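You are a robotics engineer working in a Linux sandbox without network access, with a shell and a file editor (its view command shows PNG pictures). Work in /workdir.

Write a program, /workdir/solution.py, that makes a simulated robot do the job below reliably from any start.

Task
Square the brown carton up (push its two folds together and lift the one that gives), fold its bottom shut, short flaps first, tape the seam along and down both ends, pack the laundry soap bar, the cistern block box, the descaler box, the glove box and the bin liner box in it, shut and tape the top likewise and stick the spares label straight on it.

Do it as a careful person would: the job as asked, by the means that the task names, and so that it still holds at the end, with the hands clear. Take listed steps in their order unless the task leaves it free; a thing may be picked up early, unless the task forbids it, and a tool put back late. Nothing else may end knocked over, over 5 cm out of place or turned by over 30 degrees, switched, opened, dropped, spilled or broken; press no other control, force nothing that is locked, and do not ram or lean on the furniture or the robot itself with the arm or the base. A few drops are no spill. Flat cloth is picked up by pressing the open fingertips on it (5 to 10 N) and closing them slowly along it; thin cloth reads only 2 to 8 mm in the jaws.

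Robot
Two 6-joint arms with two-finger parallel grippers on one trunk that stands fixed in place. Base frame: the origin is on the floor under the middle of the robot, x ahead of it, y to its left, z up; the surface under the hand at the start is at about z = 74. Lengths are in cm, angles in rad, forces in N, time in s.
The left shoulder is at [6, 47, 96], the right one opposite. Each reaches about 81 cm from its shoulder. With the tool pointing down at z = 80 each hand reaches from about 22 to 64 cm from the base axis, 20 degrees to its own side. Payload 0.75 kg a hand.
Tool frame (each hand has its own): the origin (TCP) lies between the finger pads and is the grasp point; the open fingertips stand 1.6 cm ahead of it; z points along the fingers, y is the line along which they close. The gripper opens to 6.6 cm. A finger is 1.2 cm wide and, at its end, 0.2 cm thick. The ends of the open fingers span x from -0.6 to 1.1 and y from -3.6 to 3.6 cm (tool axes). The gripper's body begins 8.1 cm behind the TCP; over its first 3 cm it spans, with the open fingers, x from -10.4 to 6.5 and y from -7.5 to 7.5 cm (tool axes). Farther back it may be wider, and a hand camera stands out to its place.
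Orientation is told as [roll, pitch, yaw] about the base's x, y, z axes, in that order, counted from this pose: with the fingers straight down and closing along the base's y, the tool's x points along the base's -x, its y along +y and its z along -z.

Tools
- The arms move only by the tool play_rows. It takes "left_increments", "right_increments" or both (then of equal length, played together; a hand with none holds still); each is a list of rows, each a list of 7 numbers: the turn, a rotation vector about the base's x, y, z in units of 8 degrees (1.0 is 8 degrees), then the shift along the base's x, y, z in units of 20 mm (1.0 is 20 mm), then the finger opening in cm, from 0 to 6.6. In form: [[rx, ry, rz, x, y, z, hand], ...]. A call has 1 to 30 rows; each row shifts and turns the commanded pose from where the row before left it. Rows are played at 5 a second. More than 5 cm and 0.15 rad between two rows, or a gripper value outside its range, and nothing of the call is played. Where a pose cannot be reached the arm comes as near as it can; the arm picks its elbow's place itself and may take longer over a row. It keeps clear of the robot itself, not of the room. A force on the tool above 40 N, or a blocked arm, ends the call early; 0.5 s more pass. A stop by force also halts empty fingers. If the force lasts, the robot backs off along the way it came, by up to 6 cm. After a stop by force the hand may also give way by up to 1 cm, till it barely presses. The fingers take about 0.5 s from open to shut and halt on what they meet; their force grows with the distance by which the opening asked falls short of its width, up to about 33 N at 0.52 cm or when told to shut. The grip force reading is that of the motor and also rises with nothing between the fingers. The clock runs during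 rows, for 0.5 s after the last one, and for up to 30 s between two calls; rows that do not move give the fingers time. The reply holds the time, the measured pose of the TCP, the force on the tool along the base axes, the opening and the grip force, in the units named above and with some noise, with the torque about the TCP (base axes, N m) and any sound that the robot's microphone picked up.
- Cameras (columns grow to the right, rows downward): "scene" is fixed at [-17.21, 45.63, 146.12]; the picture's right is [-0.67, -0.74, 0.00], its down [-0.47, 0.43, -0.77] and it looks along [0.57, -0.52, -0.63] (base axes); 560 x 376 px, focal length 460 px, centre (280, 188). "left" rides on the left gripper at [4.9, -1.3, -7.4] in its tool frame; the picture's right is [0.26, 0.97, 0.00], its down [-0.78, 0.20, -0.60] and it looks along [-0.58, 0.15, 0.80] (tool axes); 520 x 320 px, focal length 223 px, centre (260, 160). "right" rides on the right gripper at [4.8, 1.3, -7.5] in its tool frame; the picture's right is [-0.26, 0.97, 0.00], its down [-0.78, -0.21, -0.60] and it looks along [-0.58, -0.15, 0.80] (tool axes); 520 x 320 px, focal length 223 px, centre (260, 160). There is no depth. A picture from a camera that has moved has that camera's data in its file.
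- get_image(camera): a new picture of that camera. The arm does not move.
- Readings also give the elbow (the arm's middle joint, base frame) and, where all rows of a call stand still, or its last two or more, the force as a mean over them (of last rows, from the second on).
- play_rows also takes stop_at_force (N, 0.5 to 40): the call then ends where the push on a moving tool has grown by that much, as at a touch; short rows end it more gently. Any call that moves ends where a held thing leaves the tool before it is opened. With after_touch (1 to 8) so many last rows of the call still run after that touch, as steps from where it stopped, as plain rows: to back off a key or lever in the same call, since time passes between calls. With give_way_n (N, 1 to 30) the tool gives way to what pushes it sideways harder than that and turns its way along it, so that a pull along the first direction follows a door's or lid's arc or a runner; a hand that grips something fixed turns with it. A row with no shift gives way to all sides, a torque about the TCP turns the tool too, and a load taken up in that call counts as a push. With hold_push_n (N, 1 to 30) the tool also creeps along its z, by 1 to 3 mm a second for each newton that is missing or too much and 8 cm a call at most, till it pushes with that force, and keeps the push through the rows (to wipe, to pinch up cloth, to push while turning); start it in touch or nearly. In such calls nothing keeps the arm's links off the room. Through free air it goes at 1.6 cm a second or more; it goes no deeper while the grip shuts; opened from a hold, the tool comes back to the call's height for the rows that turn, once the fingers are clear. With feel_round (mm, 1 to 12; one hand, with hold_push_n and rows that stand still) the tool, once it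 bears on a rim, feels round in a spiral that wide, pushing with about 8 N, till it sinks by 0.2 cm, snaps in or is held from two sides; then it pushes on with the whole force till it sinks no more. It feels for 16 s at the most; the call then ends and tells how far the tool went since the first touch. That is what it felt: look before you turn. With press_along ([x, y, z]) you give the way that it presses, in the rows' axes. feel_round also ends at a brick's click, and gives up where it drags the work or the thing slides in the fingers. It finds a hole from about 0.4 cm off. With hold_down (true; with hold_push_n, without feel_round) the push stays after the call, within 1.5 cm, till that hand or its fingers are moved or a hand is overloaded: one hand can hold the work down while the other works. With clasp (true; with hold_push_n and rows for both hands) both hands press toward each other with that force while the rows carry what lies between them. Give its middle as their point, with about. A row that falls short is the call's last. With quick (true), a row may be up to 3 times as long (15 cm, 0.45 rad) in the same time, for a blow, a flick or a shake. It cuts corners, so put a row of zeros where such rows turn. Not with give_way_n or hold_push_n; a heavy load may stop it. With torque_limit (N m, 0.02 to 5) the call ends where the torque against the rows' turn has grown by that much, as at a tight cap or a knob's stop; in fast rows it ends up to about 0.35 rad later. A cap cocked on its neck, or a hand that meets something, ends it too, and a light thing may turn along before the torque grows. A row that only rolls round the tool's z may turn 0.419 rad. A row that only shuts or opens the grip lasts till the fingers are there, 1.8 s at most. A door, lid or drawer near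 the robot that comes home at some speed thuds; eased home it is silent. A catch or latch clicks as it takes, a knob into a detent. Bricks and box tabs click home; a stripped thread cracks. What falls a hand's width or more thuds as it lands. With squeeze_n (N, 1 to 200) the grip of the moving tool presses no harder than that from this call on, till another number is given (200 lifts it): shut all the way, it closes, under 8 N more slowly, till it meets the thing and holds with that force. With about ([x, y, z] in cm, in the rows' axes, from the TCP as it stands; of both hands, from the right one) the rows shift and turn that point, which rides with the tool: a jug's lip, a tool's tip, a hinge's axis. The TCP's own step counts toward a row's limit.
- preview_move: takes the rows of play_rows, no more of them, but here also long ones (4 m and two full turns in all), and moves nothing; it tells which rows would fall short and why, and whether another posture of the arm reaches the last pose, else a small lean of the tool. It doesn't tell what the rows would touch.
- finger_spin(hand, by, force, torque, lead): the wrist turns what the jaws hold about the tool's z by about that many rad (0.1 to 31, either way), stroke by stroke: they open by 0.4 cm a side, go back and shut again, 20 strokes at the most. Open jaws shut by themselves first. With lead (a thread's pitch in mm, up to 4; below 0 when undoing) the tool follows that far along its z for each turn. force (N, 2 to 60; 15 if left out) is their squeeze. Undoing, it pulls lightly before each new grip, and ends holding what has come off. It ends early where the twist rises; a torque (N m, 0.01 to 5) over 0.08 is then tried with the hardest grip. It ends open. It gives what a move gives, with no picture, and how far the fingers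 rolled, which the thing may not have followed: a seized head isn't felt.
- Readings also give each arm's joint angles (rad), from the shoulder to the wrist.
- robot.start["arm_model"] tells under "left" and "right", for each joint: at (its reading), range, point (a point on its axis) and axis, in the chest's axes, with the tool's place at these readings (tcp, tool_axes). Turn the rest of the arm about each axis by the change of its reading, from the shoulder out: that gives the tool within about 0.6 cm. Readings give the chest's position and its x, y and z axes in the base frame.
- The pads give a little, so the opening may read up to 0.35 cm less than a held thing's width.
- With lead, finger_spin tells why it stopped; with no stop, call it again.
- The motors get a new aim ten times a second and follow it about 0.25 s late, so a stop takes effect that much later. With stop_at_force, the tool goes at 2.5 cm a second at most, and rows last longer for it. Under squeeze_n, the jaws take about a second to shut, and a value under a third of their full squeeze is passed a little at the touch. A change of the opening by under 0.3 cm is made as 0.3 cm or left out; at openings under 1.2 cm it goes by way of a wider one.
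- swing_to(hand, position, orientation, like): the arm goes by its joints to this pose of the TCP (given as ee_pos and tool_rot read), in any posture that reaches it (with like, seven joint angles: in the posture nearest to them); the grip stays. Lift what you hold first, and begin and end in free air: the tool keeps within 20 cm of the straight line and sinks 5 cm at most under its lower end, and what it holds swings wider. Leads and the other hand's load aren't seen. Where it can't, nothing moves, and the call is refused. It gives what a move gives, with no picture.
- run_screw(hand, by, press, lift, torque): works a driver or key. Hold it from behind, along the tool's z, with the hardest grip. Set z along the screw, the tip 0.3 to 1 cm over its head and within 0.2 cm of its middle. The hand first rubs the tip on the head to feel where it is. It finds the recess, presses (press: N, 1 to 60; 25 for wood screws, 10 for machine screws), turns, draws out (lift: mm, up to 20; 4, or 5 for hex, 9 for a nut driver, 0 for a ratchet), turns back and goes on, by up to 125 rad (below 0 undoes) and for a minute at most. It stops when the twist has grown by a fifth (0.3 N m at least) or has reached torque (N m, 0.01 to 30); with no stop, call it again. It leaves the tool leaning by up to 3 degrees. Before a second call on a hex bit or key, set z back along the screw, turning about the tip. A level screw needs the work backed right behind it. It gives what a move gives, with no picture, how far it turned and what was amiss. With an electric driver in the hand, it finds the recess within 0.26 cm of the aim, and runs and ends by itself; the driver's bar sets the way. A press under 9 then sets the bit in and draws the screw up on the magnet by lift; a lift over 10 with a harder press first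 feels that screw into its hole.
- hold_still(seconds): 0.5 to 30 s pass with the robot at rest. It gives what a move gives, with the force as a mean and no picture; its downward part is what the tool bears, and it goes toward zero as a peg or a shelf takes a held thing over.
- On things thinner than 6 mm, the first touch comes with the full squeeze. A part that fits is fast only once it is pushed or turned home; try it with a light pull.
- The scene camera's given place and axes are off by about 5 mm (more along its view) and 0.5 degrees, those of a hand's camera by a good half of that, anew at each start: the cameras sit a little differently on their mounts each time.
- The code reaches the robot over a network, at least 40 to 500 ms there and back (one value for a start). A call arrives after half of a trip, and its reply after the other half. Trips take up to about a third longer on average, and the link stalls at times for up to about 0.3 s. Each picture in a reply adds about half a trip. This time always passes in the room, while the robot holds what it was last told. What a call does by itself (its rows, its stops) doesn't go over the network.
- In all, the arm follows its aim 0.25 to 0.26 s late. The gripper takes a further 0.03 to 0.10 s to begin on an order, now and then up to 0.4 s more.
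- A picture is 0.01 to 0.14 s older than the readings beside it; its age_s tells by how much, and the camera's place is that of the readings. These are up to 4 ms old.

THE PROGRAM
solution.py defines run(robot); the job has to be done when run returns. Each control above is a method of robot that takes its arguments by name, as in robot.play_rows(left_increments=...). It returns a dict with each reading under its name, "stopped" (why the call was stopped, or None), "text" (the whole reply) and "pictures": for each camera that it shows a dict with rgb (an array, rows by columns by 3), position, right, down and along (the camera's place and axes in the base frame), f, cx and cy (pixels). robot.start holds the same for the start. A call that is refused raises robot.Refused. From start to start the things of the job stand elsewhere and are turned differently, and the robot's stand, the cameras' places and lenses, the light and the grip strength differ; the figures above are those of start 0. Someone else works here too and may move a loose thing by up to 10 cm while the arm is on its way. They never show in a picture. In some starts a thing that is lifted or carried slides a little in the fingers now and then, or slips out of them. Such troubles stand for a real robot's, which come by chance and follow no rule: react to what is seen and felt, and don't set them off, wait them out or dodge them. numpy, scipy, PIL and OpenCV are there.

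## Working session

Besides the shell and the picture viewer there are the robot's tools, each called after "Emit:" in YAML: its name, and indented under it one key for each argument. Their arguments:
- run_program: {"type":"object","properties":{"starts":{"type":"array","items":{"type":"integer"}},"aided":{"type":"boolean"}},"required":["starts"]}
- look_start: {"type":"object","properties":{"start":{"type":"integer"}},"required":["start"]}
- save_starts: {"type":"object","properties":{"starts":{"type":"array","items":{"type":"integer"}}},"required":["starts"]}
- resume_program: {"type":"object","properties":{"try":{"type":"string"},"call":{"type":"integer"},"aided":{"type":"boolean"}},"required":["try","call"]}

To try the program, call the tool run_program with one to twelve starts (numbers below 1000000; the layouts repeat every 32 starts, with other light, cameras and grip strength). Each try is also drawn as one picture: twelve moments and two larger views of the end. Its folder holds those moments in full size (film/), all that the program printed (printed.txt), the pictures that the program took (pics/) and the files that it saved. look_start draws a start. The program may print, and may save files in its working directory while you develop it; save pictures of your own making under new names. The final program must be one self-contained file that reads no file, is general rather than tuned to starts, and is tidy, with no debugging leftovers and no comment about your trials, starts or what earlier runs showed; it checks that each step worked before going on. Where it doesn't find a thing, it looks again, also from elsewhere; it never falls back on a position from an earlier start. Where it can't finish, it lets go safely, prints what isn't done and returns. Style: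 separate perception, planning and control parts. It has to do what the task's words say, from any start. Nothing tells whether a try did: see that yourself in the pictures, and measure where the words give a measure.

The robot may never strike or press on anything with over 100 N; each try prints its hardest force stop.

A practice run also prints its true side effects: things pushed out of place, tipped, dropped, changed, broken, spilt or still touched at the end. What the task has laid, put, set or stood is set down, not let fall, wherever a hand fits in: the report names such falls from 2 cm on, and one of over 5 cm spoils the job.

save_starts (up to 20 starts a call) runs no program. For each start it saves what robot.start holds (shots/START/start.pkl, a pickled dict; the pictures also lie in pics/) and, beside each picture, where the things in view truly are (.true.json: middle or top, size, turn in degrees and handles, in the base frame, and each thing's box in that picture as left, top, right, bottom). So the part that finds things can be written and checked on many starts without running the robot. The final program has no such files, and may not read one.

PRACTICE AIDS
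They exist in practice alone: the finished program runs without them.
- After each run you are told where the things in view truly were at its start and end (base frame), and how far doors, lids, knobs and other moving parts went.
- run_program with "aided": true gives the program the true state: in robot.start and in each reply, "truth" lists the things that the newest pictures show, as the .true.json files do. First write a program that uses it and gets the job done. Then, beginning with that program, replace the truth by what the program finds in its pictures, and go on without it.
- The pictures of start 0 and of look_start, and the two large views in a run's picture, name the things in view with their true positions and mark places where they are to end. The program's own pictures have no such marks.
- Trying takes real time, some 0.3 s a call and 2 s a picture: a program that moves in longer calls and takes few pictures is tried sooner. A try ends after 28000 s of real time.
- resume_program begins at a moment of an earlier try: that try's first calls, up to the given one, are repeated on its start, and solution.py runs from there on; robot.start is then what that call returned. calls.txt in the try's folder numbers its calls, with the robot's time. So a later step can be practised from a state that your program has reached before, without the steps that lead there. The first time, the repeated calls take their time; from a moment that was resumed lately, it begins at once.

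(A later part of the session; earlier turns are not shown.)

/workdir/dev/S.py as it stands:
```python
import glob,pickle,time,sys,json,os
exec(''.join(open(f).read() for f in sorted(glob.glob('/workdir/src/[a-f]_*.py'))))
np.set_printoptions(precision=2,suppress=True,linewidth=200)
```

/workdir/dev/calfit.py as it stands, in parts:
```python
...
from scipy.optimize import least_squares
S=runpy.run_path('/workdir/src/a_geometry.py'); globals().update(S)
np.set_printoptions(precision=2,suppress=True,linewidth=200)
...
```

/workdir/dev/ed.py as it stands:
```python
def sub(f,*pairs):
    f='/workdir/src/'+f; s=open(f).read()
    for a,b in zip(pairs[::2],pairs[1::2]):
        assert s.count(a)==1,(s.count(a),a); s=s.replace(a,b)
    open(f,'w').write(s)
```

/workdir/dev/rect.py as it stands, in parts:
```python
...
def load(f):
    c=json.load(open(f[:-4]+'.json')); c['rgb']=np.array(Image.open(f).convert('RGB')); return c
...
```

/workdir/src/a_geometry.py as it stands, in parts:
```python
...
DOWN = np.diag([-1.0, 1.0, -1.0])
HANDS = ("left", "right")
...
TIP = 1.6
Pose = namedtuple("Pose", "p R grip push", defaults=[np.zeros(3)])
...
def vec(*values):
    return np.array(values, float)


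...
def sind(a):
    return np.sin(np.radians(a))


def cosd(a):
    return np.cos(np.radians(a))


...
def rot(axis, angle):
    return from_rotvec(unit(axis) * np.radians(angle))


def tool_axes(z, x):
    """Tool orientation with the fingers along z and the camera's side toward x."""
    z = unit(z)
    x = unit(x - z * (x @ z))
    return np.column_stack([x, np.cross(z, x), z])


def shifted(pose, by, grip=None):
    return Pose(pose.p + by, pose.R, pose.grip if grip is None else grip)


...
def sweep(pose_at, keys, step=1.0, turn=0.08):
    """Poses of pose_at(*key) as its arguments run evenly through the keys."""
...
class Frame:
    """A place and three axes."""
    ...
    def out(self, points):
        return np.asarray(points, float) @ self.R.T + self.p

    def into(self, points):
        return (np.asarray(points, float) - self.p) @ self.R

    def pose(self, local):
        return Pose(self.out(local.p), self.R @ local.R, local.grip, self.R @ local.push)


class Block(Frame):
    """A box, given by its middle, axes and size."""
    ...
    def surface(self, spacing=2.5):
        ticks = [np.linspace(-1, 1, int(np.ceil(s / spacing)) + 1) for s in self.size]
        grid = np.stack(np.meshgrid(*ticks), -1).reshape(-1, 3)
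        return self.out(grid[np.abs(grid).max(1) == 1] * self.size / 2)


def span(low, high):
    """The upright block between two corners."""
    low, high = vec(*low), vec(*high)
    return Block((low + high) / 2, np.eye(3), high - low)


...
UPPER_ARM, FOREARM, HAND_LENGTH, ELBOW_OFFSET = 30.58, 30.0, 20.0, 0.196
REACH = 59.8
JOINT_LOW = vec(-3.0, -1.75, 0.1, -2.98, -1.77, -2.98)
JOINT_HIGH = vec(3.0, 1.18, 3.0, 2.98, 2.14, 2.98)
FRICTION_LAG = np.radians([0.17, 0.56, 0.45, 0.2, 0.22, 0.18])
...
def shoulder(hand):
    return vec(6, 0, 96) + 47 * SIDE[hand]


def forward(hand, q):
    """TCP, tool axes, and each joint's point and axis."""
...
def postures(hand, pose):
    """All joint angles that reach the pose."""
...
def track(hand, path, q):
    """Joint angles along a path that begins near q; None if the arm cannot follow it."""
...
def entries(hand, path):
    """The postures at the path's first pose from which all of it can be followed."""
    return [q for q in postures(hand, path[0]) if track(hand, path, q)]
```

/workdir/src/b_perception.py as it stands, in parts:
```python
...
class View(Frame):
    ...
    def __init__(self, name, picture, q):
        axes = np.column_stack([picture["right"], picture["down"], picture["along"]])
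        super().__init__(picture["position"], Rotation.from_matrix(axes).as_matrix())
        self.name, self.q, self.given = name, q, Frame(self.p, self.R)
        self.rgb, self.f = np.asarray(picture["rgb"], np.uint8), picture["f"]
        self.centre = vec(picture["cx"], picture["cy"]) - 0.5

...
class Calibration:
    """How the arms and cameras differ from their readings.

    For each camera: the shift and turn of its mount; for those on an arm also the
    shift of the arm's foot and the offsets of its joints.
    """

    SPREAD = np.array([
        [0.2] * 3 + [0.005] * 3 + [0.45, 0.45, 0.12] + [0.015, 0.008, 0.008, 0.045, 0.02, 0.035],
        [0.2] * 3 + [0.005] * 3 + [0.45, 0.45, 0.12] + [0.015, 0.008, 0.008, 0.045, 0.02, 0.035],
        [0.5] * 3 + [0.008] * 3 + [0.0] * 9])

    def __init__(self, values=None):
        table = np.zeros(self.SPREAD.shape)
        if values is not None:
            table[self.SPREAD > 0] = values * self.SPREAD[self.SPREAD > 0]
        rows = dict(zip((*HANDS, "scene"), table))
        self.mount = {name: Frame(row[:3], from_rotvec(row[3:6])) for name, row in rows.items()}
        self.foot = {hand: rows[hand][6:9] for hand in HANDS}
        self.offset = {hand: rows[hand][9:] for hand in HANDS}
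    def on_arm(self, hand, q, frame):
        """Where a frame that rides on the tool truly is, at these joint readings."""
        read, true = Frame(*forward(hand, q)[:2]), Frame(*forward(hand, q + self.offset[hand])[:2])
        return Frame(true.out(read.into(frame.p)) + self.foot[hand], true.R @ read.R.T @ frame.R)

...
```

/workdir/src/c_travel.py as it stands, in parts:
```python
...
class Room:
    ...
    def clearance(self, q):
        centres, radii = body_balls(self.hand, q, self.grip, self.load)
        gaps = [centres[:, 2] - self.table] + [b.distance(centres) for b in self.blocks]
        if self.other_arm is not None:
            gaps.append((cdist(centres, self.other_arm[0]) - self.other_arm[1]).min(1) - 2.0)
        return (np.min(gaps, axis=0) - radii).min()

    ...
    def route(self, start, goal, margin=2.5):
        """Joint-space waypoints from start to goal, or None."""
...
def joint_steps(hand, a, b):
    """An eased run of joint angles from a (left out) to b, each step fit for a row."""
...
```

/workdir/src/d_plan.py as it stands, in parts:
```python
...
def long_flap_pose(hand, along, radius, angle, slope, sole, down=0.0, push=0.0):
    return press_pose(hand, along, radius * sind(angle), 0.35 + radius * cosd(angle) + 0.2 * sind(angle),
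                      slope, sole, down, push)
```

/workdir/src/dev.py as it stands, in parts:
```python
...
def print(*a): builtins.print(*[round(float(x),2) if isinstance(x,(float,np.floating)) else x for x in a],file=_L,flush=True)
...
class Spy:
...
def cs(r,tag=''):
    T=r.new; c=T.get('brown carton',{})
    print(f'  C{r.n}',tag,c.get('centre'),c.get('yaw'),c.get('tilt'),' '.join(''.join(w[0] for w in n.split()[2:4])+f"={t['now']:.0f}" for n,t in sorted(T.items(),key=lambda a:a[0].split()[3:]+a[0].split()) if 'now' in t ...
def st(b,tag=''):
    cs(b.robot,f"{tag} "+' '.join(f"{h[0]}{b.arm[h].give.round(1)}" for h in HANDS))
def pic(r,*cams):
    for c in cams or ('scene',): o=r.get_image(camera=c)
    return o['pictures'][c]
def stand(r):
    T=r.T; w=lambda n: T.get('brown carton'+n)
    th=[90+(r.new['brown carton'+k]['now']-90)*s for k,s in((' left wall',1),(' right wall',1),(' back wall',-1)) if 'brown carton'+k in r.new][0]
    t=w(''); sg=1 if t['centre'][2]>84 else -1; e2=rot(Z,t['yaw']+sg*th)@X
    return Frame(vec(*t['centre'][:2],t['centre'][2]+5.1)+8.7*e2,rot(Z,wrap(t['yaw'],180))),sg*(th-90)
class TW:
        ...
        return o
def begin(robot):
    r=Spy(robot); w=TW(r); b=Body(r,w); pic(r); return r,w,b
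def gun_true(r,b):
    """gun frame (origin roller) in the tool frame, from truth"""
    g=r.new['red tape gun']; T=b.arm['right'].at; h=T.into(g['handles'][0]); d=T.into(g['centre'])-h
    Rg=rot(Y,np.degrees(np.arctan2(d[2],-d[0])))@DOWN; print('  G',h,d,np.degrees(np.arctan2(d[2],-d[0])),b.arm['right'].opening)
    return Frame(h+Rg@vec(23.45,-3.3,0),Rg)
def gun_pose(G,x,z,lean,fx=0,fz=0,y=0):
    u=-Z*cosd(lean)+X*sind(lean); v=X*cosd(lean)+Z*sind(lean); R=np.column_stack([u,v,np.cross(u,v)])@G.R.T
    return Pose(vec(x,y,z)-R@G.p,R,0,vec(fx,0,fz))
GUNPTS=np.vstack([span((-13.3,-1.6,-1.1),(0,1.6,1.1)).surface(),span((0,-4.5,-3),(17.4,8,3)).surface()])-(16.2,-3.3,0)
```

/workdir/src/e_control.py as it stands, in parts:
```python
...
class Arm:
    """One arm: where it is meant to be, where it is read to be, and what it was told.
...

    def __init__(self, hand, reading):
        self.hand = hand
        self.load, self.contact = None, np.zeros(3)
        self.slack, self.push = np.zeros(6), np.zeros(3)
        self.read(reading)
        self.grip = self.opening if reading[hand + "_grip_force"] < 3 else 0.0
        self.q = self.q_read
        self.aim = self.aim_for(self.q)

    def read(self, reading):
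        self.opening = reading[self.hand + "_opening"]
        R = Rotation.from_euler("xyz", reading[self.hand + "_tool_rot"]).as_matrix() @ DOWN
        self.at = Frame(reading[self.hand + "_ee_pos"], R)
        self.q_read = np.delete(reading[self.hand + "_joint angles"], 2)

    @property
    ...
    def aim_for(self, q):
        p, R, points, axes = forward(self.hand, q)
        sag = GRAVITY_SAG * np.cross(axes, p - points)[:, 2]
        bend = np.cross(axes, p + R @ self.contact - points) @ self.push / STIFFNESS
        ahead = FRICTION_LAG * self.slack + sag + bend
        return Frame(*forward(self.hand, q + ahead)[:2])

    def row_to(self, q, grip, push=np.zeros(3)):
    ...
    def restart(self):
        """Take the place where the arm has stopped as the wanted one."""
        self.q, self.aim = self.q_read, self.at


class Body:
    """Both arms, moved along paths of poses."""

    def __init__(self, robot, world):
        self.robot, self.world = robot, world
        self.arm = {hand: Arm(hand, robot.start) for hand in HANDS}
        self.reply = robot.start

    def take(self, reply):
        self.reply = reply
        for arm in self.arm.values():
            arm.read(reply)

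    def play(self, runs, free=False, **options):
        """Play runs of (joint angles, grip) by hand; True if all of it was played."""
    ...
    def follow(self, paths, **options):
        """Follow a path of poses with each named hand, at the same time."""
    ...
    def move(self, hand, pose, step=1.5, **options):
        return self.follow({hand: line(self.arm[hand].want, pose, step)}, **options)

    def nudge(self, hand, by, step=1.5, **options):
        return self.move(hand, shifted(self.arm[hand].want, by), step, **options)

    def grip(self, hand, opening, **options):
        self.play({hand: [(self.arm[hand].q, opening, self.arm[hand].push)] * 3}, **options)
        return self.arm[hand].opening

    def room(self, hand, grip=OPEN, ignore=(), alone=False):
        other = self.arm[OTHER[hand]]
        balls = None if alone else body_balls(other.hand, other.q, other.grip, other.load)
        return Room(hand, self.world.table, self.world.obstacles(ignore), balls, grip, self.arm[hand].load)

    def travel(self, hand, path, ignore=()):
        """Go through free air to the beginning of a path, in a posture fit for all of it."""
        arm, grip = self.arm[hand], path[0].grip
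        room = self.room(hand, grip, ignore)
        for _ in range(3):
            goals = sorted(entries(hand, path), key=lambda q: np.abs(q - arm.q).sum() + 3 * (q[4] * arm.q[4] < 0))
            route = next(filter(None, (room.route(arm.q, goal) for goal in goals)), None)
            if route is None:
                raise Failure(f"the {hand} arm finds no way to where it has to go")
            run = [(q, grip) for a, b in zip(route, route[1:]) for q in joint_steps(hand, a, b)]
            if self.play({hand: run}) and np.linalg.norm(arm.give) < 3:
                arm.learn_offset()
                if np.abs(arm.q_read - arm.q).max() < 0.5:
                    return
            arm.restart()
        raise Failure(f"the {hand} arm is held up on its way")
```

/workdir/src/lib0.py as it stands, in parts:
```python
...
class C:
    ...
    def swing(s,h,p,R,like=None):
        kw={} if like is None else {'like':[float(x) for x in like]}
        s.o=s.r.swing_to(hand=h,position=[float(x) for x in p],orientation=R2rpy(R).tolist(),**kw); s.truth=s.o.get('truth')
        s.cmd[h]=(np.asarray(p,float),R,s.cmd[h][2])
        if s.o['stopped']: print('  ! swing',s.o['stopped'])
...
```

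```bash
cd /workdir && PYTHONPATH=dev python3 - <<'E'
from ed import sub
sub('a_geometry.py','REACH = 59.8','REACH = 59.4','vec(-3.0, -1.75, 0.1, -2.98, -1.77, -2.98)','vec(-3.0, -1.75, 0.1, -2.92, -1.74, -2.92)','vec(3.0, 1.18, 3.0, 2.98, 2.14, 2.98)','vec(3.0, 1.18, 3.0, 2.92, 2.11, 2.92)')
sub('b_perception.py','''    SPREAD = np.array([
        [0.2] * 3 + [0.005] * 3 + [0.45, 0.45, 0.12] + [0.015, 0.008, 0.008, 0.045, 0.02, 0.035],
        [0.2] * 3 + [0.005] * 3 + [0.45, 0.45, 0.12] + [0.015, 0.008, 0.008, 0.045, 0.02, 0.035],
        [0.5] * 3 + [0.008] * 3 + [0.0] * 9])
''','''    SPREAD = np.array([
        *[[0.2, 0.2, 0.4] + [0.004] * 3 + [0.4, 0.4, 0.08] + [0.015, 0.005, 0.008, 0.05, 0.025, 0.045]] * 2,
        [0.4, 0.4, 0.7] + [0.007] * 3 + [0.0] * 9])
''')
sub('e_control.py','''    def __init__(self, hand, reading):
        self.hand = hand
''','''    def __init__(self, hand, reading, calibration):
        self.hand, self.calibration = hand, calibration
''','''        self.q = self.q_read
        self.aim = self.aim_for(self.q)
''','''        self.restart()
        self.aim = self.aim_for(self.q)
''','''        self.at = Frame(reading[self.hand + "_ee_pos"], R)
        self.q_read = np.delete(reading[self.hand + "_joint angles"], 2)
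''','''        self.read_pose = Frame(reading[self.hand + "_ee_pos"], R)
        self.q_read = np.delete(reading[self.hand + "_joint angles"], 2)
        self.at = self.calibration.on_arm(self.hand, self.q_read, self.read_pose)
''','''        return Frame(*forward(self.hand, q + ahead)[:2])
''','''        p, R = forward(self.hand, q + ahead - self.calibration.offset[self.hand])[:2]
        return Frame(p - self.calibration.foot[self.hand], R)
''','''        self.q, self.aim = self.q_read, self.at
''','''        q = self.q_read + self.calibration.offset[self.hand]
        self.q, self.aim = (track(self.hand, [self.at], q) or [q])[0], self.read_pose
''','''    def __init__(self, robot, world):
        self.robot, self.world = robot, world
        self.arm = {hand: Arm(hand, robot.start) for hand in HANDS}
''','''    def __init__(self, robot, world, calibration):
        self.robot, self.world = robot, world
        self.arm = {hand: Arm(hand, robot.start, calibration) for hand in HANDS}
''','''            run = [(q, grip) for a, b in zip(route, route[1:]) for q in joint_steps(hand, a, b)]
            if self.play({hand: run}) and np.linalg.norm(arm.give) < 3:
''','''            run = [q for a, b in zip(route, route[1:]) for q in joint_steps(hand, a, b)]
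            if self.drive(hand, run, grip) and np.linalg.norm(arm.give) < 3:
''','''    def travel(self,''','''    def swing(self, hand, q):
        arm = self.arm[hand]
        aim = arm.aim_for(q)
        try:
            self.take(self.robot.swing_to(hand=hand, position=aim.p.tolist(), like=np.insert(q, 2, 0).tolist(),
                                          orientation=Rotation.from_matrix(aim.R @ DOWN).as_euler("xyz").tolist()))
        except self.robot.Refused:
            return False
        arm.q, arm.aim = q, aim
        return True

    def drive(self, hand, run, grip):
        """Play a run of joint angles. Rows cannot tell how a straight wrist is to bend, so a swing takes it past."""
        while run:
            bent = [abs(q[4]) > 0.22 for q in run] + [False, True]
            first = bent.index(False)
            past = bent.index(True, first)
            if past >= len(run):
                return self.play({hand: [(q, grip) for q in run]})
            if first and not self.play({hand: [(q, grip) for q in run[:first]]}):
                return False
            run = run[past:] if self.swing(hand, run[past]) else run[first:]
            if abs(run[0][4]) <= 0.22:
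                return self.play({hand: [(q, grip) for q in run]})
        return True

    def travel(self,''')
sub('dev.py','''def begin(robot):
    r=Spy(robot); w=TW(r); b=Body(r,w); pic(r); return r,w,b''','''def begin(robot):
    C=Calibration(); C.offset={'right':np.radians([-.99,-.12,.15,3.49,-.5,-.76]),'left':np.radians([-1.54,-.11,-.39,4.38,2.31,-3.63])}; C.foot={'right':vec(-.09,-.36,.03),'left':vec(.37,.17,-.05)}
    r=Spy(robot); w=TW(r); b=Body(r,w,C); pic(r); return r,w,b''')
E
dev/b <<'E'
def run(robot):
    r,w,b=begin(robot); R,L='right','left'; a=b.arm[R]
    F,sh=stand(r); w.carton=Block(F.p-9.3*Z,F.R,(25,17.8,19.6)); print(F.p,F.yaw,sh,F.into(b.arm[L].at.p))
    b.travel(R,[Pose(vec(36,-55,94),DOWN,6.6)]); pic(r,R); g=r.T['red tape gun']
    G=Frame(vec(*g['handles'][0][:2],0),rot(Z,g['yaw'])); T=rot(Y,-33)@DOWN; p=G.pose(Pose(vec(7.25-1.0,0,75.5)-TIP*T[:,2],T,4.2))
    b.travel(R,[shifted(p,7*Z-3*X)]); b.move(R,shifted(p,-1*X)); b.move(R,p); print(b.grip(R,0),a.give); gun_true(r,b); b.nudge(R,4*Z,step=.7); b.nudge(R,12*Z); pic(r,R); G=gun_true(r,b); a.load=G.out(GUNPTS); print(G.p)
    P=lambda *k: F.pose(gun_pose(G,*k))
    path=sweep(P,[(17,5,10),(16,-5,5),(13.6,1.7,10),(0,1.7,25),(-13.6,1.7,40),(-13.6,-5,55)])
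    print(np.array(track(R,path,entries(R,path)[0]))[::8])
    b.travel(R,path,ignore=['red tape gun']); b.move(R,P(16,-5,5),free=True); pic(r,'scene',L,R); G=gun_true(r,b); st(b)
E
```

```text
(no output)
```

Emit:
resume_program:
  try: "036_start10"
  call: 130
  aided: true

```text
start 10: the program ran to its end; ended at 272 s after 12 calls; force stops 0; side effects: sp carton front bottom is still touched; sp gun is still touched; sp carton back bottom is still touched; picture: runs/041_start10/film.png
truly, at the start (base frame, cm): brown carton middle [38.3, -12.6, 74.2], turned -81.0 degrees; laundry soap bar middle [36.8, 33.6, 75.7], turned 66.0 degrees; brown carton inside top [33.6, -13.3, 82.8], turned -81.0 degrees; cistern block box middle [28.8, 13.2, 75.5], turned -10.0 degrees; descaler box middle [25.2, 26.7, 75.8], turned -92.0 degrees; glove box middle [28.2, -46.0, 75.9], turned 1.0 degrees; bin liner box middle [47.2, -48.7, 76.0], turned 1.0 degrees; spares label middle [44.1, 13.5, 81.5], turned -108.0 degrees; brown carton back bottom flap middle [31.3, -30.8, 75.2], turned to 0.0 degrees (shut 90.0, open 0.0); brown carton back wall middle [40.9, -29.3, 75.2], turned to 178.0 degrees (shut 90.0, open 0.0); brown carton front bottom flap middle [28.7, -14.0, 74.2], turned to 0.0 degrees (shut 90.0, open 0.0); brown carton left bottom flap middle [28.6, -10.5, 74.9], turned to 0.0 degrees (shut 90.0, open 0.0); brown carton left wall middle [37.7, -9.1, 74.9], turned to 2.0 degrees (shut 90.0, open 0.0); brown carton back top flap middle [50.4, -27.9, 75.2], turned to 0.0 degrees (shut 90.0, open 0.0); brown carton front top flap middle [47.8, -11.1, 74.2], turned to 0.0 degrees (shut 90.0, open 0.0); brown carton left top flap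 middle [46.9, -7.7, 74.9], turned to 0.0 degrees (shut 90.0, open 0.0)
truly, at the end (base frame, cm): brown carton middle [30.9, -14.8, 87.9], turned -13.0 degrees; laundry soap bar middle [36.8, 33.6, 75.7], turned 66.0 degrees; brown carton inside top [32.8, -6.3, 92.6], turned -13.0 degrees; cistern block box middle [28.8, 13.2, 75.5], turned -10.0 degrees; descaler box middle [25.2, 26.7, 75.8], turned -92.0 degrees; glove box middle [28.2, -46.0, 75.9], turned 1.0 degrees; bin liner box middle [47.2, -48.8, 76.0], turned 2.0 degrees; spares label middle [44.1, 13.5, 81.5], turned -108.0 degrees; brown carton left bottom flap middle [25.3, -4.8, 92.8], turned to 90.0 degrees (shut 90.0, open 0.0); brown carton front bottom flap middle [31.9, -10.6, 93.2], turned to 90.3 degrees (shut 90.0, open 0.0); red tape gun middle [44.1, -60.0, 92.0], turned 3.0 degrees; brown carton back bottom flap middle [34.2, -2.2, 93.2], turned to 90.0 degrees (shut 90.0, open 0.0); brown carton left wall middle [21.1, -3.7, 87.9], turned to 88.5 degrees (shut 90.0, open 0.0); brown carton right bottom flap middle [40.7, -8.0, 92.8], turned to 90.0 degrees (shut 90.0, open 0.0); brown carton back wall middle [35.1, 2.1, 87.9], turned to 91.5 degrees (shut 90.0, open 0.0); brown carton left top flap middle [21.1, -3.7, 78.7], turned to -0.0 degrees (shut 90.0, open 0.0)
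truly, parts that move: brown carton back bottom flap turns from 90 (shut) to 0 (open) degrees: 0 at the start, -0.5 to 90.1 on the way, 90 at the end; brown carton back wall turns from 90 (shut) to 0 (open) degrees: 178 at the start, 49.3 to 178 on the way, 91.5 at the end; brown carton front bottom flap turns from 90 (shut) to 0 (open) degrees: 0 at the start, -6.9 to 90.3 on the way, 90.3 at the end; brown carton left bottom flap turns from 90 (shut) to 0 (open) degrees: 0 at the start, -1.6 to 135 on the way, 90 at the end; brown carton left wall turns from 90 (shut) to 0 (open) degrees: 2 at the start, 2 to 130.7 on the way, 88.5 at the end; brown carton back top flap turns from 90 (shut) to 0 (open) degrees: 0 at the start, -0.7 to 4.5 on the way, -0.5 at the end; brown carton front top flap turns from 90 (shut) to 0 (open) degrees: 0 at the start, -3.6 to 4.8 on the way, 2.7 at the end; brown carton left top flap turns from 90 (shut) to 0 (open) degrees: 0 at the start, 0 to 0 on the way, -0 at the end
```

```bash
cd /workdir && dev/l; dev/v 3 1 -3:
```

```text
/workdir/runs/041_start10 142 272.1 s get_image
[33.08 -6.38 93.  ] -13.0 -1.5 [-4.39 -2.34  3.87]
2.2 [ 0.22  0.03 -0.06]
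  G [ 4.63  0.26 -3.14] [-7.85  1.61  5.08] 32.92 2.2
  G [ 4.15  0.   -3.53] [-7.26  1.84  5.92] 39.2 2.17
[-14.03  -3.3   11.29]
EXC IndexError('list index out of range') [('run', 734)]
/workdir/runs/041_start10 3
```

View /workdir/v/a.png

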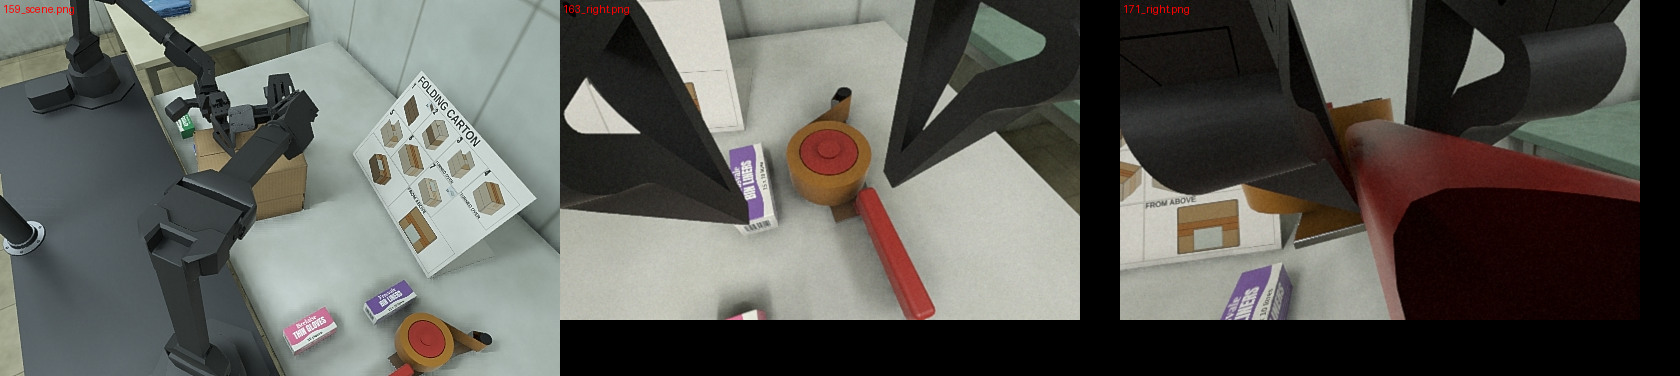

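```bash
cd /workdir && cat > /tmp/t.py <<'E'
exec(open('/workdir/dev/S.py').read())
def gun_pose(G,x,z,lean,fx=0,fz=0,y=0):
    u=-Z*cosd(lean)+X*sind(lean); v=X*cosd(lean)+Z*sind(lean); R=np.column_stack([u,v,np.cross(u,v)])@G.R.T
    return Pose(vec(x,y,z)-R@G.p,R,0,vec(fx,0,fz))
for tilt in(0,10,20,30,39):
  T=rot(Y,-tilt)@DOWN; tcp=vec(-1.1,0,-1.3)-TIP*T[:,2]; G=Frame((vec(16.2,-3.3,0)-tcp)@T,T.T)
  for zt in(93,84.6):
    F=Frame((33,-6.4,zt),rot(Z,-13)); path=sweep(lambda *k:F.pose(gun_pose(G,*k)),[(16,-5,5),(13.6,1.7,10),(0,1.7,25),(-13.6,1.7,40),(-13.6,-5,55)])
    print(tilt,zt,len(entries('right',path)),*[(postures('right',p) or [np.zeros(6)])[0][3:].round(1) for p in path[::len(path)//6]])
E
python3 /tmp/t.py
```

```text
0 93 0 [1.9 1.  0.8] [1.9 0.9 0.9] [2.1 0.8 0.6] [2.3 0.7 0.3] [ 2.8  0.6 -0.2] [-2.9  0.6 -0.9] [-2.8  0.9 -1.1]
0 84.6 0 [2.  1.1 0.6] [2.  1.  0.6] [2.2 1.  0.3] [ 2.5  0.9 -0. ] [ 2.9  0.9 -0.4] [ 0.2 -0.9  2.4] [-2.8  1.2 -1. ]
10 93 0 [1.7 0.9 1.1] [1.6 0.8 1.1] [1.8 0.6 0.8] [2.3 0.4 0.3] [-2.7  0.3 -1. ] [-2.3  0.6 -1.5]
10 84.6 0 [1.9 1.  0.8] [1.9 0.8 0.8] [2.2 0.7 0.4] [ 2.7  0.6 -0.1] [ 0.2 -0.6  2.4] [-2.5  0.8 -1.1]
20 93 0 [1.4 0.8 1.3] [1.3 0.7 1.5] [1.3 0.5 1.3] [1.3 0.1 1.3] [-1.7  0.3 -2. ] [-1.8  0.6 -1.9]
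20 84.6 0 [1.6 0.8 1. ] [1.6 0.7 1.1] [1.9 0.5 0.7] [ 2.7  0.3 -0.1] [-2.4  0.4 -1.2] [-2.1  0.8 -1.5]
30 93 0 [1.1 0.8 1.7] [0.9 0.8 1.8] [0.7 0.5 2. ] [-0.1  0.3  2.7] [-1.1  0.5 -2.6] [-1.4  0.8 -2.3] [-1.7  0.9 -2. ]
30 84.6 2 [1.3 0.7 1.3] [1.2 0.6 1.5] [1.3 0.3 1.3] [-1.8  0.  -1.9] [-1.7  0.4 -1.9] [-1.7  0.7 -1.9] [-1.9  1.  -1.7]
39 93 0 [0.8 0.9 1.9] [0.6 0.9 2.1] [0.3 0.6 2.3] [ 2.8 -0.5 -0.2] [-0.9  0.7 -2.8] [-1.2  0.9 -2.5] [-1.4  1.  -2.2]
39 84.6 0 [0.9 0.7 1.7] [0.8 0.6 1.9] [0.5 0.4 2.1] [ 2.6 -0.3  0.1] [-1.2  0.5 -2.3] [-1.4  0.8 -2.1] [-1.6  1.  -1.9]
```

```bash
cd /workdir && cat > /tmp/t.py <<'E'
exec(open('/workdir/dev/S.py').read())
def gun_pose(G,x,z,lean,fx=0,fz=0,y=0):
    u=-Z*cosd(lean)+X*sind(lean); v=X*cosd(lean)+Z*sind(lean); R=np.column_stack([u,v,np.cross(u,v)])@G.R.T
    return Pose(vec(x,y,z)-R@G.p,R,0,vec(fx,0,fz))
REV=rot(Z,180)
for tilt in(0,10,35,45,55):
  T=rot(Y,-tilt)@DOWN@REV; tcp=vec(-1.1,0,-1.3)-TIP*T[:,2]; G=Frame((vec(16.2,-3.3,0)-tcp)@T,T.T); o=[]
  for zt in(93,84.6):
   for c,yaw in(((33,-6),-13),((36,-10),0),((40,-12),-10)):
    F=Frame((*c,zt),rot(Z,yaw)); path=sweep(lambda *k:F.pose(gun_pose(G,*k)),[(15,-5,5),(13.6,1.7,5),(0,1.7,25),(-13.6,1.7,40),(-13.6,-5,48)])
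    E=entries('right',path); d=[np.linalg.norm(p.p-20*p.R[:,2]-shoulder('right')) for p in path]
    o.append(f"{len(E)} q5 {min(abs(q[4]) for q in track('right',path,E[0])) if E else -1:.2f} d {min(d):.0f}-{max(d):.0f}")
  print(tilt,' | '.join(o))
for s in range(32):
    for c in('scene','right'):
        g=[t for t in json.load(open(f'/workdir/shots/{s}/pics/000_{c}.true.json'))['things'] if 'gun' in t['name']]
        if g:
            g=g[0]; G=Frame(vec(*g['handles'][0][:2],0),rot(Z,g['yaw'])); o=[]
            for tilt in(0,40):
                T=rot(Y,-tilt)@DOWN@REV
                o.append(min([d for d in range(-40,41,2) if postures('right',G.pose(Pose(vec(6.2,0,75.6)-TIP*rot(Z,d)@T[:,2],rot(Z,d)@T,4)))],key=abs,default=None))
            print(s,g['handles'][0][:2],g['yaw'],o,end=' ; '); break
E
python3 /tmp/t.py
```

```text
0 1 q5 0.56 d 27-44 | 1 q5 0.69 d 19-51 | 1 q5 0.62 d 21-50 | 1 q5 0.89 d 26-43 | 1 q5 1.04 d 18-50 | 1 q5 0.99 d 20-49
10 1 q5 0.27 d 29-46 | 1 q5 0.34 d 19-52 | 1 q5 0.31 d 22-51 | 1 q5 0.59 d 28-43 | 1 q5 0.71 d 17-50 | 1 q5 0.68 d 20-49
35 1 q5 0.43 d 37-52 | 1 q5 0.34 d 25-57 | 1 q5 0.35 d 29-56 | 1 q5 0.15 d 34-48 | 0 q5 -1.00 d 22-53 | 1 q5 0.05 d 25-52
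45 1 q5 0.69 d 40-55 | 1 q5 0.58 d 29-59 | 1 q5 0.60 d 32-58 | 1 q5 0.42 d 38-50 | 1 q5 0.29 d 25-55 | 1 q5 0.32 d 29-54
55 1 q5 0.96 d 44-58 | 0 q5 -1.00 d 32-61 | 0 q5 -1.00 d 36-61 | 1 q5 0.69 d 41-53 | 1 q5 0.54 d 29-57 | 1 q5 0.58 d 32-57
12 [29.2, -61.0] 12.0 [0, 0] ; 16 [46.3, -63.2] 4.0 [0, 0] ; 
```

```bash
cd /workdir && cut -c1-120 runs/037_start10/log.txt | grep -v '!' | head -40; python3 - <<'E'
import pickle
for run in('039_start10','039_start3'):
    f=open(f'/workdir/runs/{run}/replies.pkl','rb'); R=[]
    try:
        while 1: R.append(pickle.load(f))
    except EOFError: pass
    print([r.get('right_grip_force') for r in R[20:26]])
E
```

```text
-3 74.4 0 2.2 [0.05 0.06 0.06] 33.0
  G [ 4.31 -0.14 -0.82] [-9.38  1.73 -0.04] -0.25 2.2
  G [ 3.68  0.13 -1.83] [-9.08  1.33  2.52] 15.51 2.17
-3 75.0 0 2.2 [0.03 0.31 0.05] 32.7
  G [ 4.3  -0.08 -0.23] [-9.38  1.61 -0.05] -0.28 2.2
  G [ 3.75  0.03 -1.2 ] [-9.1   1.4   2.38] 14.65 2.17
-3 75.7 0 2.17 [ 0.16  0.15 -0.11] 33.4
  G [ 4.36 -0.07  0.28] [-9.37  1.47  0.03] 0.2 2.17
  G [ 3.89 -0.08 -0.68] [-9.07  1.49  2.37] 14.66 2.17
-3 76.4 0 2.17 [ 0.19  0.06 -0.09] 32.5
  G [ 4.47 -0.1   1.02] [-9.41  1.59 -0.02] -0.11 2.17
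  G [ 4.17 -0.11 -0.01] [-9.09  1.46  2.36] 14.57 2.17
-1.2 74.5 20 2.2 [0.06 0.2  0.03] 32.9
  G [ 5.04 -0.47 -2.76] [-8.83  1.55  3.21] 20.0 2.2
  G [ 4.05 -0.36 -3.7 ] [-7.91  1.38  5.18] 33.21 2.17
-1.2 75.7 20 2.17 [ 0.19 -0.02  0.4 ] 32.7
  G [ 5.54 -0.58 -1.26] [-8.81  1.61  3.18] 19.85 2.17
  G [ 5.32 -0.37 -1.39] [-8.65  1.39  3.47] 21.85 2.17
-1 74.6 40 2.2 [0.16 0.07 0.13] 33.1
  G [ 3.45 -0.84 -4.12] [-7.19  1.64  6.02] 39.94 2.2
  G [ 3.33 -0.89 -4.15] [-7.22  1.78  6.02] 39.82 2.2
-1 75.7 40 2.2 [0.02 0.07 0.03] 32.8
  G [ 4.15 -0.84 -3.43] [-7.17  1.89  6.07] 40.24 2.2
  G [ 3.95 -0.61 -3.63] [-6.96  1.45  6.3 ] 42.12 2.17
EXC Failure('the right arm finds no way to where it has to go') [('run', 540), ('travel', 476)]
[33.3, 32.9, 32.9, 32.4, 32.5, 32.9]
[32.1, 31.8, 32.2, 32.1, 31.1, 32.4]
```

```bash
cd /workdir && cat > /tmp/t.py <<'E'
exec(open('/workdir/dev/S.py').read())
def gun_pose(G,x,z,lean,fx=0,fz=0,y=0):
    u=-Z*cosd(lean)+X*sind(lean); v=X*cosd(lean)+Z*sind(lean); R=np.column_stack([u,v,np.cross(u,v)])@G.R.T
    return Pose(vec(x,y,z)-R@G.p,R,0,vec(fx,0,fz))
def grasp(tilt,rev):
  T=rot(Y,-tilt)@DOWN@rot(Z,180*rev); tcp=vec(-2.3,0,-1.3)-TIP*T[:,2]; return Frame((vec(16.2,-3.3,0)-tcp)@T,T.T)
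def ok(h,F,path,m=.2):
    path=[F.pose(p) for p in path]
    for q in entries(h,path):
        J=track(h,path,q)
        if min(abs(j[4]) for j in J)>m and max(j[2] for j in J)<2.75: return 1
    return 0
K=[(15,-5,5),(13.6,1.7,5),(0,1.7,20),(-13.6,1.7,35),(-13.6,-5,48)]
tp={(t,r):sweep(lambda *k:gun_pose(grasp(t,r),*k),K,2,.15) for t,r in((0,0),(10,0),(0,1),(45,1))}
lf={h:sweep(lambda *k:long_flap_pose(h,x,*k),[(12,0,10,2.5),(8.3,0,10,2.5),(8.3,42,15,2.5),(8.3,90,28,2.5)],2,.15) for h,x in(('left',-6),('right',5.5))}
print('bits: normal0 normal10 rev0 rev45 | left flap, right flap')
for yaw in(-10,0,10,20):
  for cy in(-3,-8,-13):
    print(yaw,cy,*[f"x{cx}:"+''.join(str(all(ok('right',Frame((cx,cy,z),rot(Z,yaw)),p) for z in(93,84.6))*1) for p in tp.values())+'|'+''.join(str(all(ok(h,Frame((cx,cy,z),rot(Z,yaw)),p) for z in(93,84.6))*1) for h,p in lf.items()) for cx in(33,36,39,42,45)])
E
python3 /tmp/t.py
```

```text
bits: normal0 normal10 rev0 rev45 | left flap, right flap
-10 -3 x33:0011|11 x36:0010|11 x39:0010|11 x42:0010|11 x45:0010|11
-10 -8 x33:0011|11 x36:0011|11 x39:0010|11 x42:0010|11 x45:1010|11
-10 -13 x33:0011|11 x36:0011|11 x39:0011|11 x42:1010|11 x45:1010|11
0 -3 x33:0010|11 x36:0010|11 x39:1010|11 x42:1010|11 x45:0000|11
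0 -8 x33:0011|11 x36:1010|11 x39:1010|11 x42:1110|11 x45:0000|11
0 -13 x33:0001|11 x36:0001|11 x39:0000|11 x42:1010|11 x45:1010|11
10 -3 x33:1010|11 x36:1110|11 x39:0000|11 x42:0000|11 x45:0000|11
10 -8 x33:0000|11 x36:0000|11 x39:1010|11 x42:0000|11 x45:0000|11
10 -13 x33:0001|01 x36:0000|11 x39:0000|11 x42:0000|11 x45:0000|11
20 -3 x33:0000|01 x36:0000|01 x39:0000|01 x42:0000|11 x45:0000|10
20 -8 x33:0000|01 x36:0000|01 x39:0000|01 x42:0000|01 x45:0000|11
20 -13 x33:0000|01 x36:0000|01 x39:0000|01 x42:0000|01 x45:0000|01
```

```bash
cd /workdir && cat >> src/d_plan.py <<'E'


# ======================================================================
# Planning: the tape gun
# ======================================================================

# The gun's frame: origin where the handle begins, x toward the roller, y toward the roll, z up as it lies.
ROLLER, NOSE = vec(16.2, -3.3, 0), vec(17.2, -3.3, -2.9)
GUN_BODY = np.vstack([span((-13.3, -1.1, -1.1), (0, 1.1, 1.1)).surface(), span((0, -2, -2.9), (11, 8, 2.9)).surface(),
                      span((11, -4.5, -2.9), (17.4, 0, 2.9)).surface()])
GUN_GRASP = Pose(vec(-2.7, 0, 0.1), rot(Z, 180) @ DOWN, 0.0)
GUN_IN_TOOL = Frame(-GUN_GRASP.p @ GUN_GRASP.R, GUN_GRASP.R.T)


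def holding(gun, held, push=np.zeros(3)):
    """The tool's pose that puts the gun, which lies at `held` in the tool's frame, at `gun`."""
    R = gun.R @ held.R.T
    return Pose(gun.p - R @ held.p, R, 0.0, push)


def gun_raising(gun, held):
    """From lying to steep, with the nose on the table: a level gun would swivel in the jaws."""
    def at(pitch, back):
        R = gun.R @ rot(Y, pitch)
        return holding(Frame(gun.out(NOSE - back * X) - R @ NOSE, R), held)
    return sweep(at, [(0, 0), (52, 9.5 + np.clip(gun.p[0] - 36, 0, 16))], 0.8, 0.05)


def gun_swing(held):
    """Joint angles by which the hanging gun goes round the outside to the taping posture."""
    poses = [tool_axes(rot(Z, a) @ X, -Z) for a in (-100, 60)]
    return [next(q for q in postures("right", Pose(vec(34, -42, 113) + HAND_LENGTH * R[:, 2], R, 0)) if q[3] < 0)
            for R in poses]


def roller_pose(held, along, height, lean, push_along=0.0, push_up=0.0):
    """Carton frame: the gun with its roller at a place on the seam's plane, its handle leaning toward the robot."""
    u, v = X * sind(lean) - Z * cosd(lean), X * cosd(lean) + Z * sind(lean)
    R = np.column_stack([u, v, np.cross(u, v)])
    return holding(Frame(vec(along, 0, height) - R @ ROLLER, R), held, vec(push_along, 0, push_up))
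E
python3 - <<'E'
import re
s=open('/workdir/src/dev.py').read()
s=s[:s.index('def gun_true')]+'''def gun_true(r,b):
    """gun frame in the tool frame, from truth"""
    g=r.new['red tape gun']; T=b.arm['right'].at; h=T.into(g['handles'][0]); d=T.into(g['centre'])-h
    a=np.degrees(np.arctan2(d[2],d[0])); Rg=rot(Y,-a)@GUN_IN_TOOL.R; F=Frame(h+Rg@vec(7.25,0,0),Rg); print('  G',F.p,a,d[1])
    return F
def gun_lying(r):
    g=r.T['red tape gun']; R=rot(Z,g['yaw']); return Frame(g['handles'][0]+R@vec(7.25,0,0),R)
'''
open('/workdir/src/dev.py','w').write(s)
E
dev/b <<'E'
def run(robot):
    r,w,b=begin(robot); R,L='right','left'; a=b.arm[R]
    F,sh=stand(r); w.carton=Block(F.p-9.3*Z,F.R,(25,17.8,19.6)); print(F.p,F.yaw,sh,F.into(b.arm[L].at.p))
    b.travel(R,[Pose(vec(36,-55,94),DOWN,6.6)]); pic(r,R); g=gun_lying(r)
    for d in range(0,30,2):
        G=Frame(g.p,g.R@rot(Z,d)); up=gun_raising(G,GUN_IN_TOOL); p=shifted(up[0],0,5); path=[shifted(p,8*Z)]+up
        if any(q[5]>0 for q in entries(R,path)): break
    print(d); b.travel(R,path); pic(r,R); b.move(R,p); print(b.grip(R,0),a.give); pic(r,R); gun_true(r,b); b.follow({R:up}); gun_true(r,b); b.nudge(R,8*Z); pic(r,R); H=gun_true(r,b); a.load=H.out(GUN_BODY)
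    Q=[a.q]+gun_swing(H); print(np.array(Q)); run=[q for u,v in zip(Q,Q[1:]) for q in joint_steps(R,u,v)]
    print(np.array([forward(R,q)[1][2,2] for q in run])[::3],min(b.room(R,0,['red tape gun']).clearance(q) for q in run))
    b.drive(R,run,0); pic(r,R); H=gun_true(r,b)
    P=lambda *k: F.pose(roller_pose(H,*k))
    path=sweep(P,[(17,5,10),(16,-5,5),(13.6,1.7,10),(0,1.7,20),(-13.6,1.7,35),(-13.6,-5,48)])
    b.travel(R,path,ignore=['red tape gun']); b.move(R,P(15.5,-5,5),free=True); pic(r,'scene',L,R); gun_true(r,b); st(b)
E
```

```text
(no output)
```

Emit:
resume_program:
  try: "036_start10"
  call: 130
  aided: true

```text
start 10: the program ran to its end; ended at 302 s after 24 calls; force stops 0; side effects: sp carton front bottom is still touched; sp gun is still touched; sp carton back bottom is still touched; picture: runs/042_start10/film.png
truly, at the start (base frame, cm): brown carton middle [38.3, -12.6, 74.2], turned -81.0 degrees; laundry soap bar middle [36.8, 33.6, 75.7], turned 66.0 degrees; brown carton inside top [33.6, -13.3, 82.8], turned -81.0 degrees; cistern block box middle [28.8, 13.2, 75.5], turned -10.0 degrees; descaler box middle [25.2, 26.7, 75.8], turned -92.0 degrees; glove box middle [28.2, -46.0, 75.9], turned 1.0 degrees; bin liner box middle [47.2, -48.7, 76.0], turned 1.0 degrees; spares label middle [44.1, 13.5, 81.5], turned -108.0 degrees; brown carton back bottom flap middle [31.3, -30.8, 75.2], turned to 0.0 degrees (shut 90.0, open 0.0); brown carton back wall middle [40.9, -29.3, 75.2], turned to 178.0 degrees (shut 90.0, open 0.0); brown carton front bottom flap middle [28.7, -14.0, 74.2], turned to 0.0 degrees (shut 90.0, open 0.0); brown carton left bottom flap middle [28.6, -10.5, 74.9], turned to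 0.0 degrees (shut 90.0, open 0.0); brown carton left wall middle [37.7, -9.1, 74.9], turned to 2.0 degrees (shut 90.0, open 0.0); brown carton back top flap middle [50.4, -27.9, 75.2], turned to 0.0 degrees (shut 90.0, open 0.0); brown carton front top flap middle [47.8, -11.1, 74.2], turned to 0.0 degrees (shut 90.0, open 0.0); brown carton left top flap middle [46.9, -7.7, 74.9], turned to 0.0 degrees (shut 90.0, open 0.0)
truly, at the end (base frame, cm): brown carton middle [31.0, -14.8, 87.9], turned -13.0 degrees; brown carton inside top [32.8, -6.3, 92.6], turned -13.0 degrees; descaler box middle [25.2, 26.7, 75.8], turned -92.0 degrees; glove box middle [28.2, -46.0, 75.9], turned 1.0 degrees; bin liner box middle [47.2, -48.8, 76.0], turned 2.0 degrees; spares label middle [44.1, 13.5, 81.5], turned -108.0 degrees; brown carton left bottom flap middle [25.3, -4.7, 92.8], turned to 90.0 degrees (shut 90.0, open 0.0); brown carton front bottom flap middle [31.9, -10.6, 93.2], turned to 90.3 degrees (shut 90.0, open 0.0); red tape gun middle [51.9, -10.7, 102.4], turned -19.0 degrees; brown carton back bottom flap middle [34.2, -2.2, 93.2], turned to 90.0 degrees (shut 90.0, open 0.0); brown carton left wall middle [21.2, -3.7, 87.9], turned to 88.5 degrees (shut 90.0, open 0.0); brown carton right bottom flap middle [40.7, -8.0, 92.8], turned to 90.0 degrees (shut 90.0, open 0.0); label feeder middle [46.5, 12.7, 77.7], turned -108.0 degrees; carton leaflet middle [72.2, -28.6, 87.3], turned -99.0 degrees
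truly, parts that move: brown carton back bottom flap turns from 90 (shut) to 0 (open) degrees: 0 at the start, 0 to 90.1 on the way, 90 at the end; brown carton back wall turns from 90 (shut) to 0 (open) degrees: 178 at the start, 91.5 to 178 on the way, 91.5 at the end; brown carton front bottom flap turns from 90 (shut) to 0 (open) degrees: 0 at the start, 0 to 90.3 on the way, 90.3 at the end; brown carton left bottom flap turns from 90 (shut) to 0 (open) degrees: 0 at the start, 0 to 90 on the way, 90 at the end; brown carton left wall turns from 90 (shut) to 0 (open) degrees: 2 at the start, 2 to 88.5 on the way, 88.5 at the end; brown carton back top flap turns from 90 (shut) to 0 (open) degrees: 0 at the start, 0 to 0 on the way, 0 at the end; brown carton front top flap turns from 90 (shut) to 0 (open) degrees: 0 at the start, 0 to 2.8 on the way, 2.6 at the end; brown carton left top flap turns from 90 (shut) to 0 (open) degrees: 0 at the start, 0 to 0 on the way, 0 at the end
```

```bash
cd /workdir && dev/l; dev/v 4 .8 -7:
```

```text
/workdir/runs/042_start10 154 301.6 s get_image
[33.08 -6.38 93.  ] -13.0 -1.5 [-4.39 -2.34  3.87]
0
2.17 [-0.29  0.07 -0.19]
  G [ 2.99 -0.19 -0.1 ] -0.34 -1.65
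  G [ 3.06 -0.05 -0.09] -1.15 -1.74
  G [ 3.05 -0.01 -0.14] -1.42 -1.78
[[-0.33  0.41  1.47 -0.33  2.11  2.74]
 [ 0.18 -0.14  2.18 -1.41  1.88  2.06]
 [ 0.18 -0.14  2.18 -1.21 -0.96  0.99]]
[-0.61 -0.59 -0.54 -0.43 -0.29 -0.14 -0.04  0.   -0.02 -0.07 -0.15 -0.25 -0.36 -0.45 -0.5  -0.5  -0.44 -0.35 -0.24 -0.13 -0.05 -0.01] 2.94
  G [ 2.98  0.02 -0.17] -1.06 -1.77
  G [ 3.    0.01 -0.12] -1.46 -1.79
  C24  l[0. 0. 0.] r[-0.   0.  -0.1] [31.0, -14.8, 87.9] -13.0 90 bb=90 fb=90 lb=90 rb=90 lw=88
/workdir/runs/042_start10 7
```

View /workdir/v/a.png

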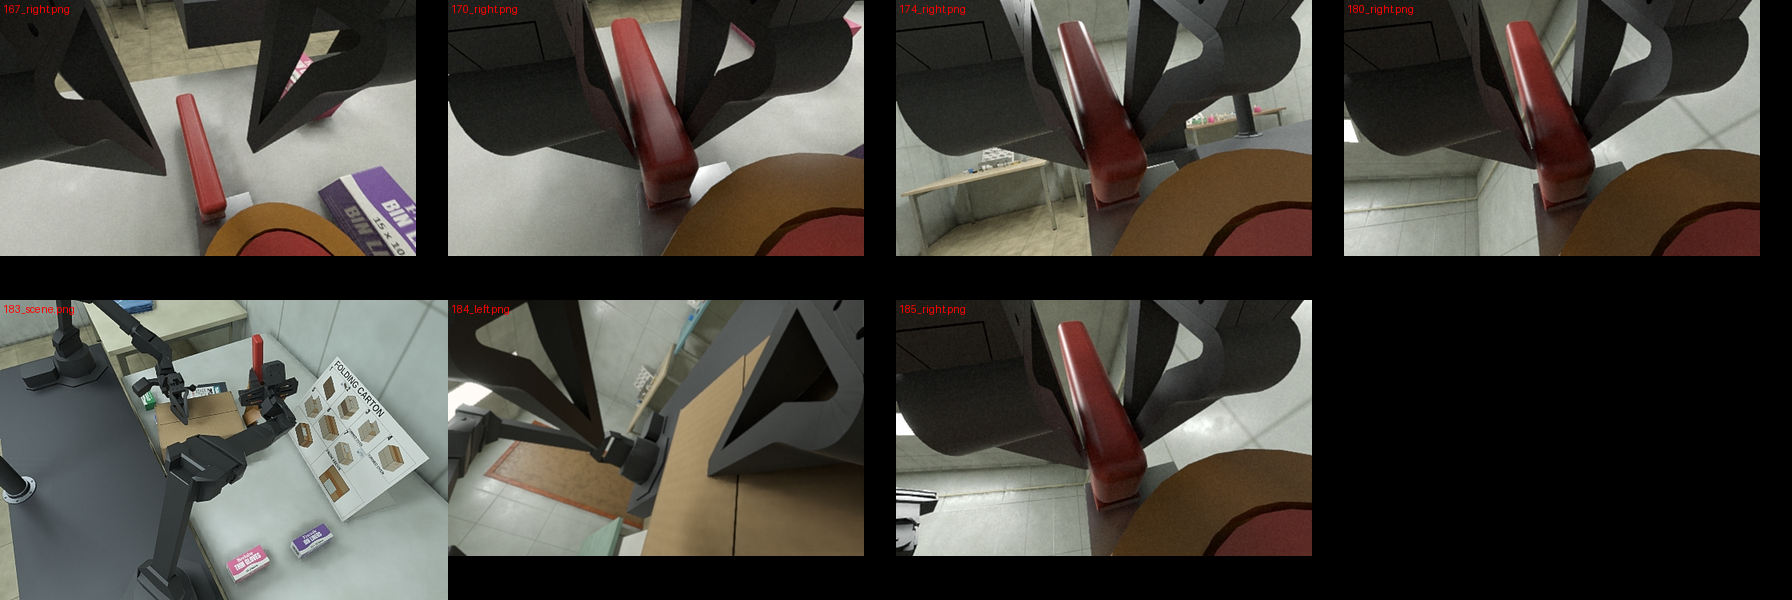

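```bash
cd /workdir && dev/b <<'E'
def run(robot):
    r,w,b=begin(robot); R,L='right','left'; a=b.arm[R]; pic(r,R)
    F,sh=stand(r); H=gun_true(r,b); a.contact=H.out(ROLLER)
    P=lambda *k: F.pose(roller_pose(H,*k))
    def go(*K):
        b.follow({R:sweep(P,K,.6,.05)}); print(K[-1],F.into(a.at.out(a.contact)),b.reply['right_contact_force']); cs(r)
    arc=[(12.4+1.2*cosd(t),.4+1.2*sind(t),5+t/9,-6*cosd(t),-6*sind(t)) for t in(0,30,60,90)]
    go((15.5,-5,5,0,0),(13.6,-5,5,0,0),(13.6,-5,5,-6,0)); pic(r)
    go((13.6,-5,5,-6,0),arc[0]); pic(r)
    go(*arc,(9,1.6,15,0,-6)); pic(r)
    go((9,1.6,15,0,-6),(3,1.6,15,0,-6)); pic(r,'scene',L); gun_true(r,b); print([t for n,t in r.T.items() if 'tape' in n])
E
```

```text
(no output)
```

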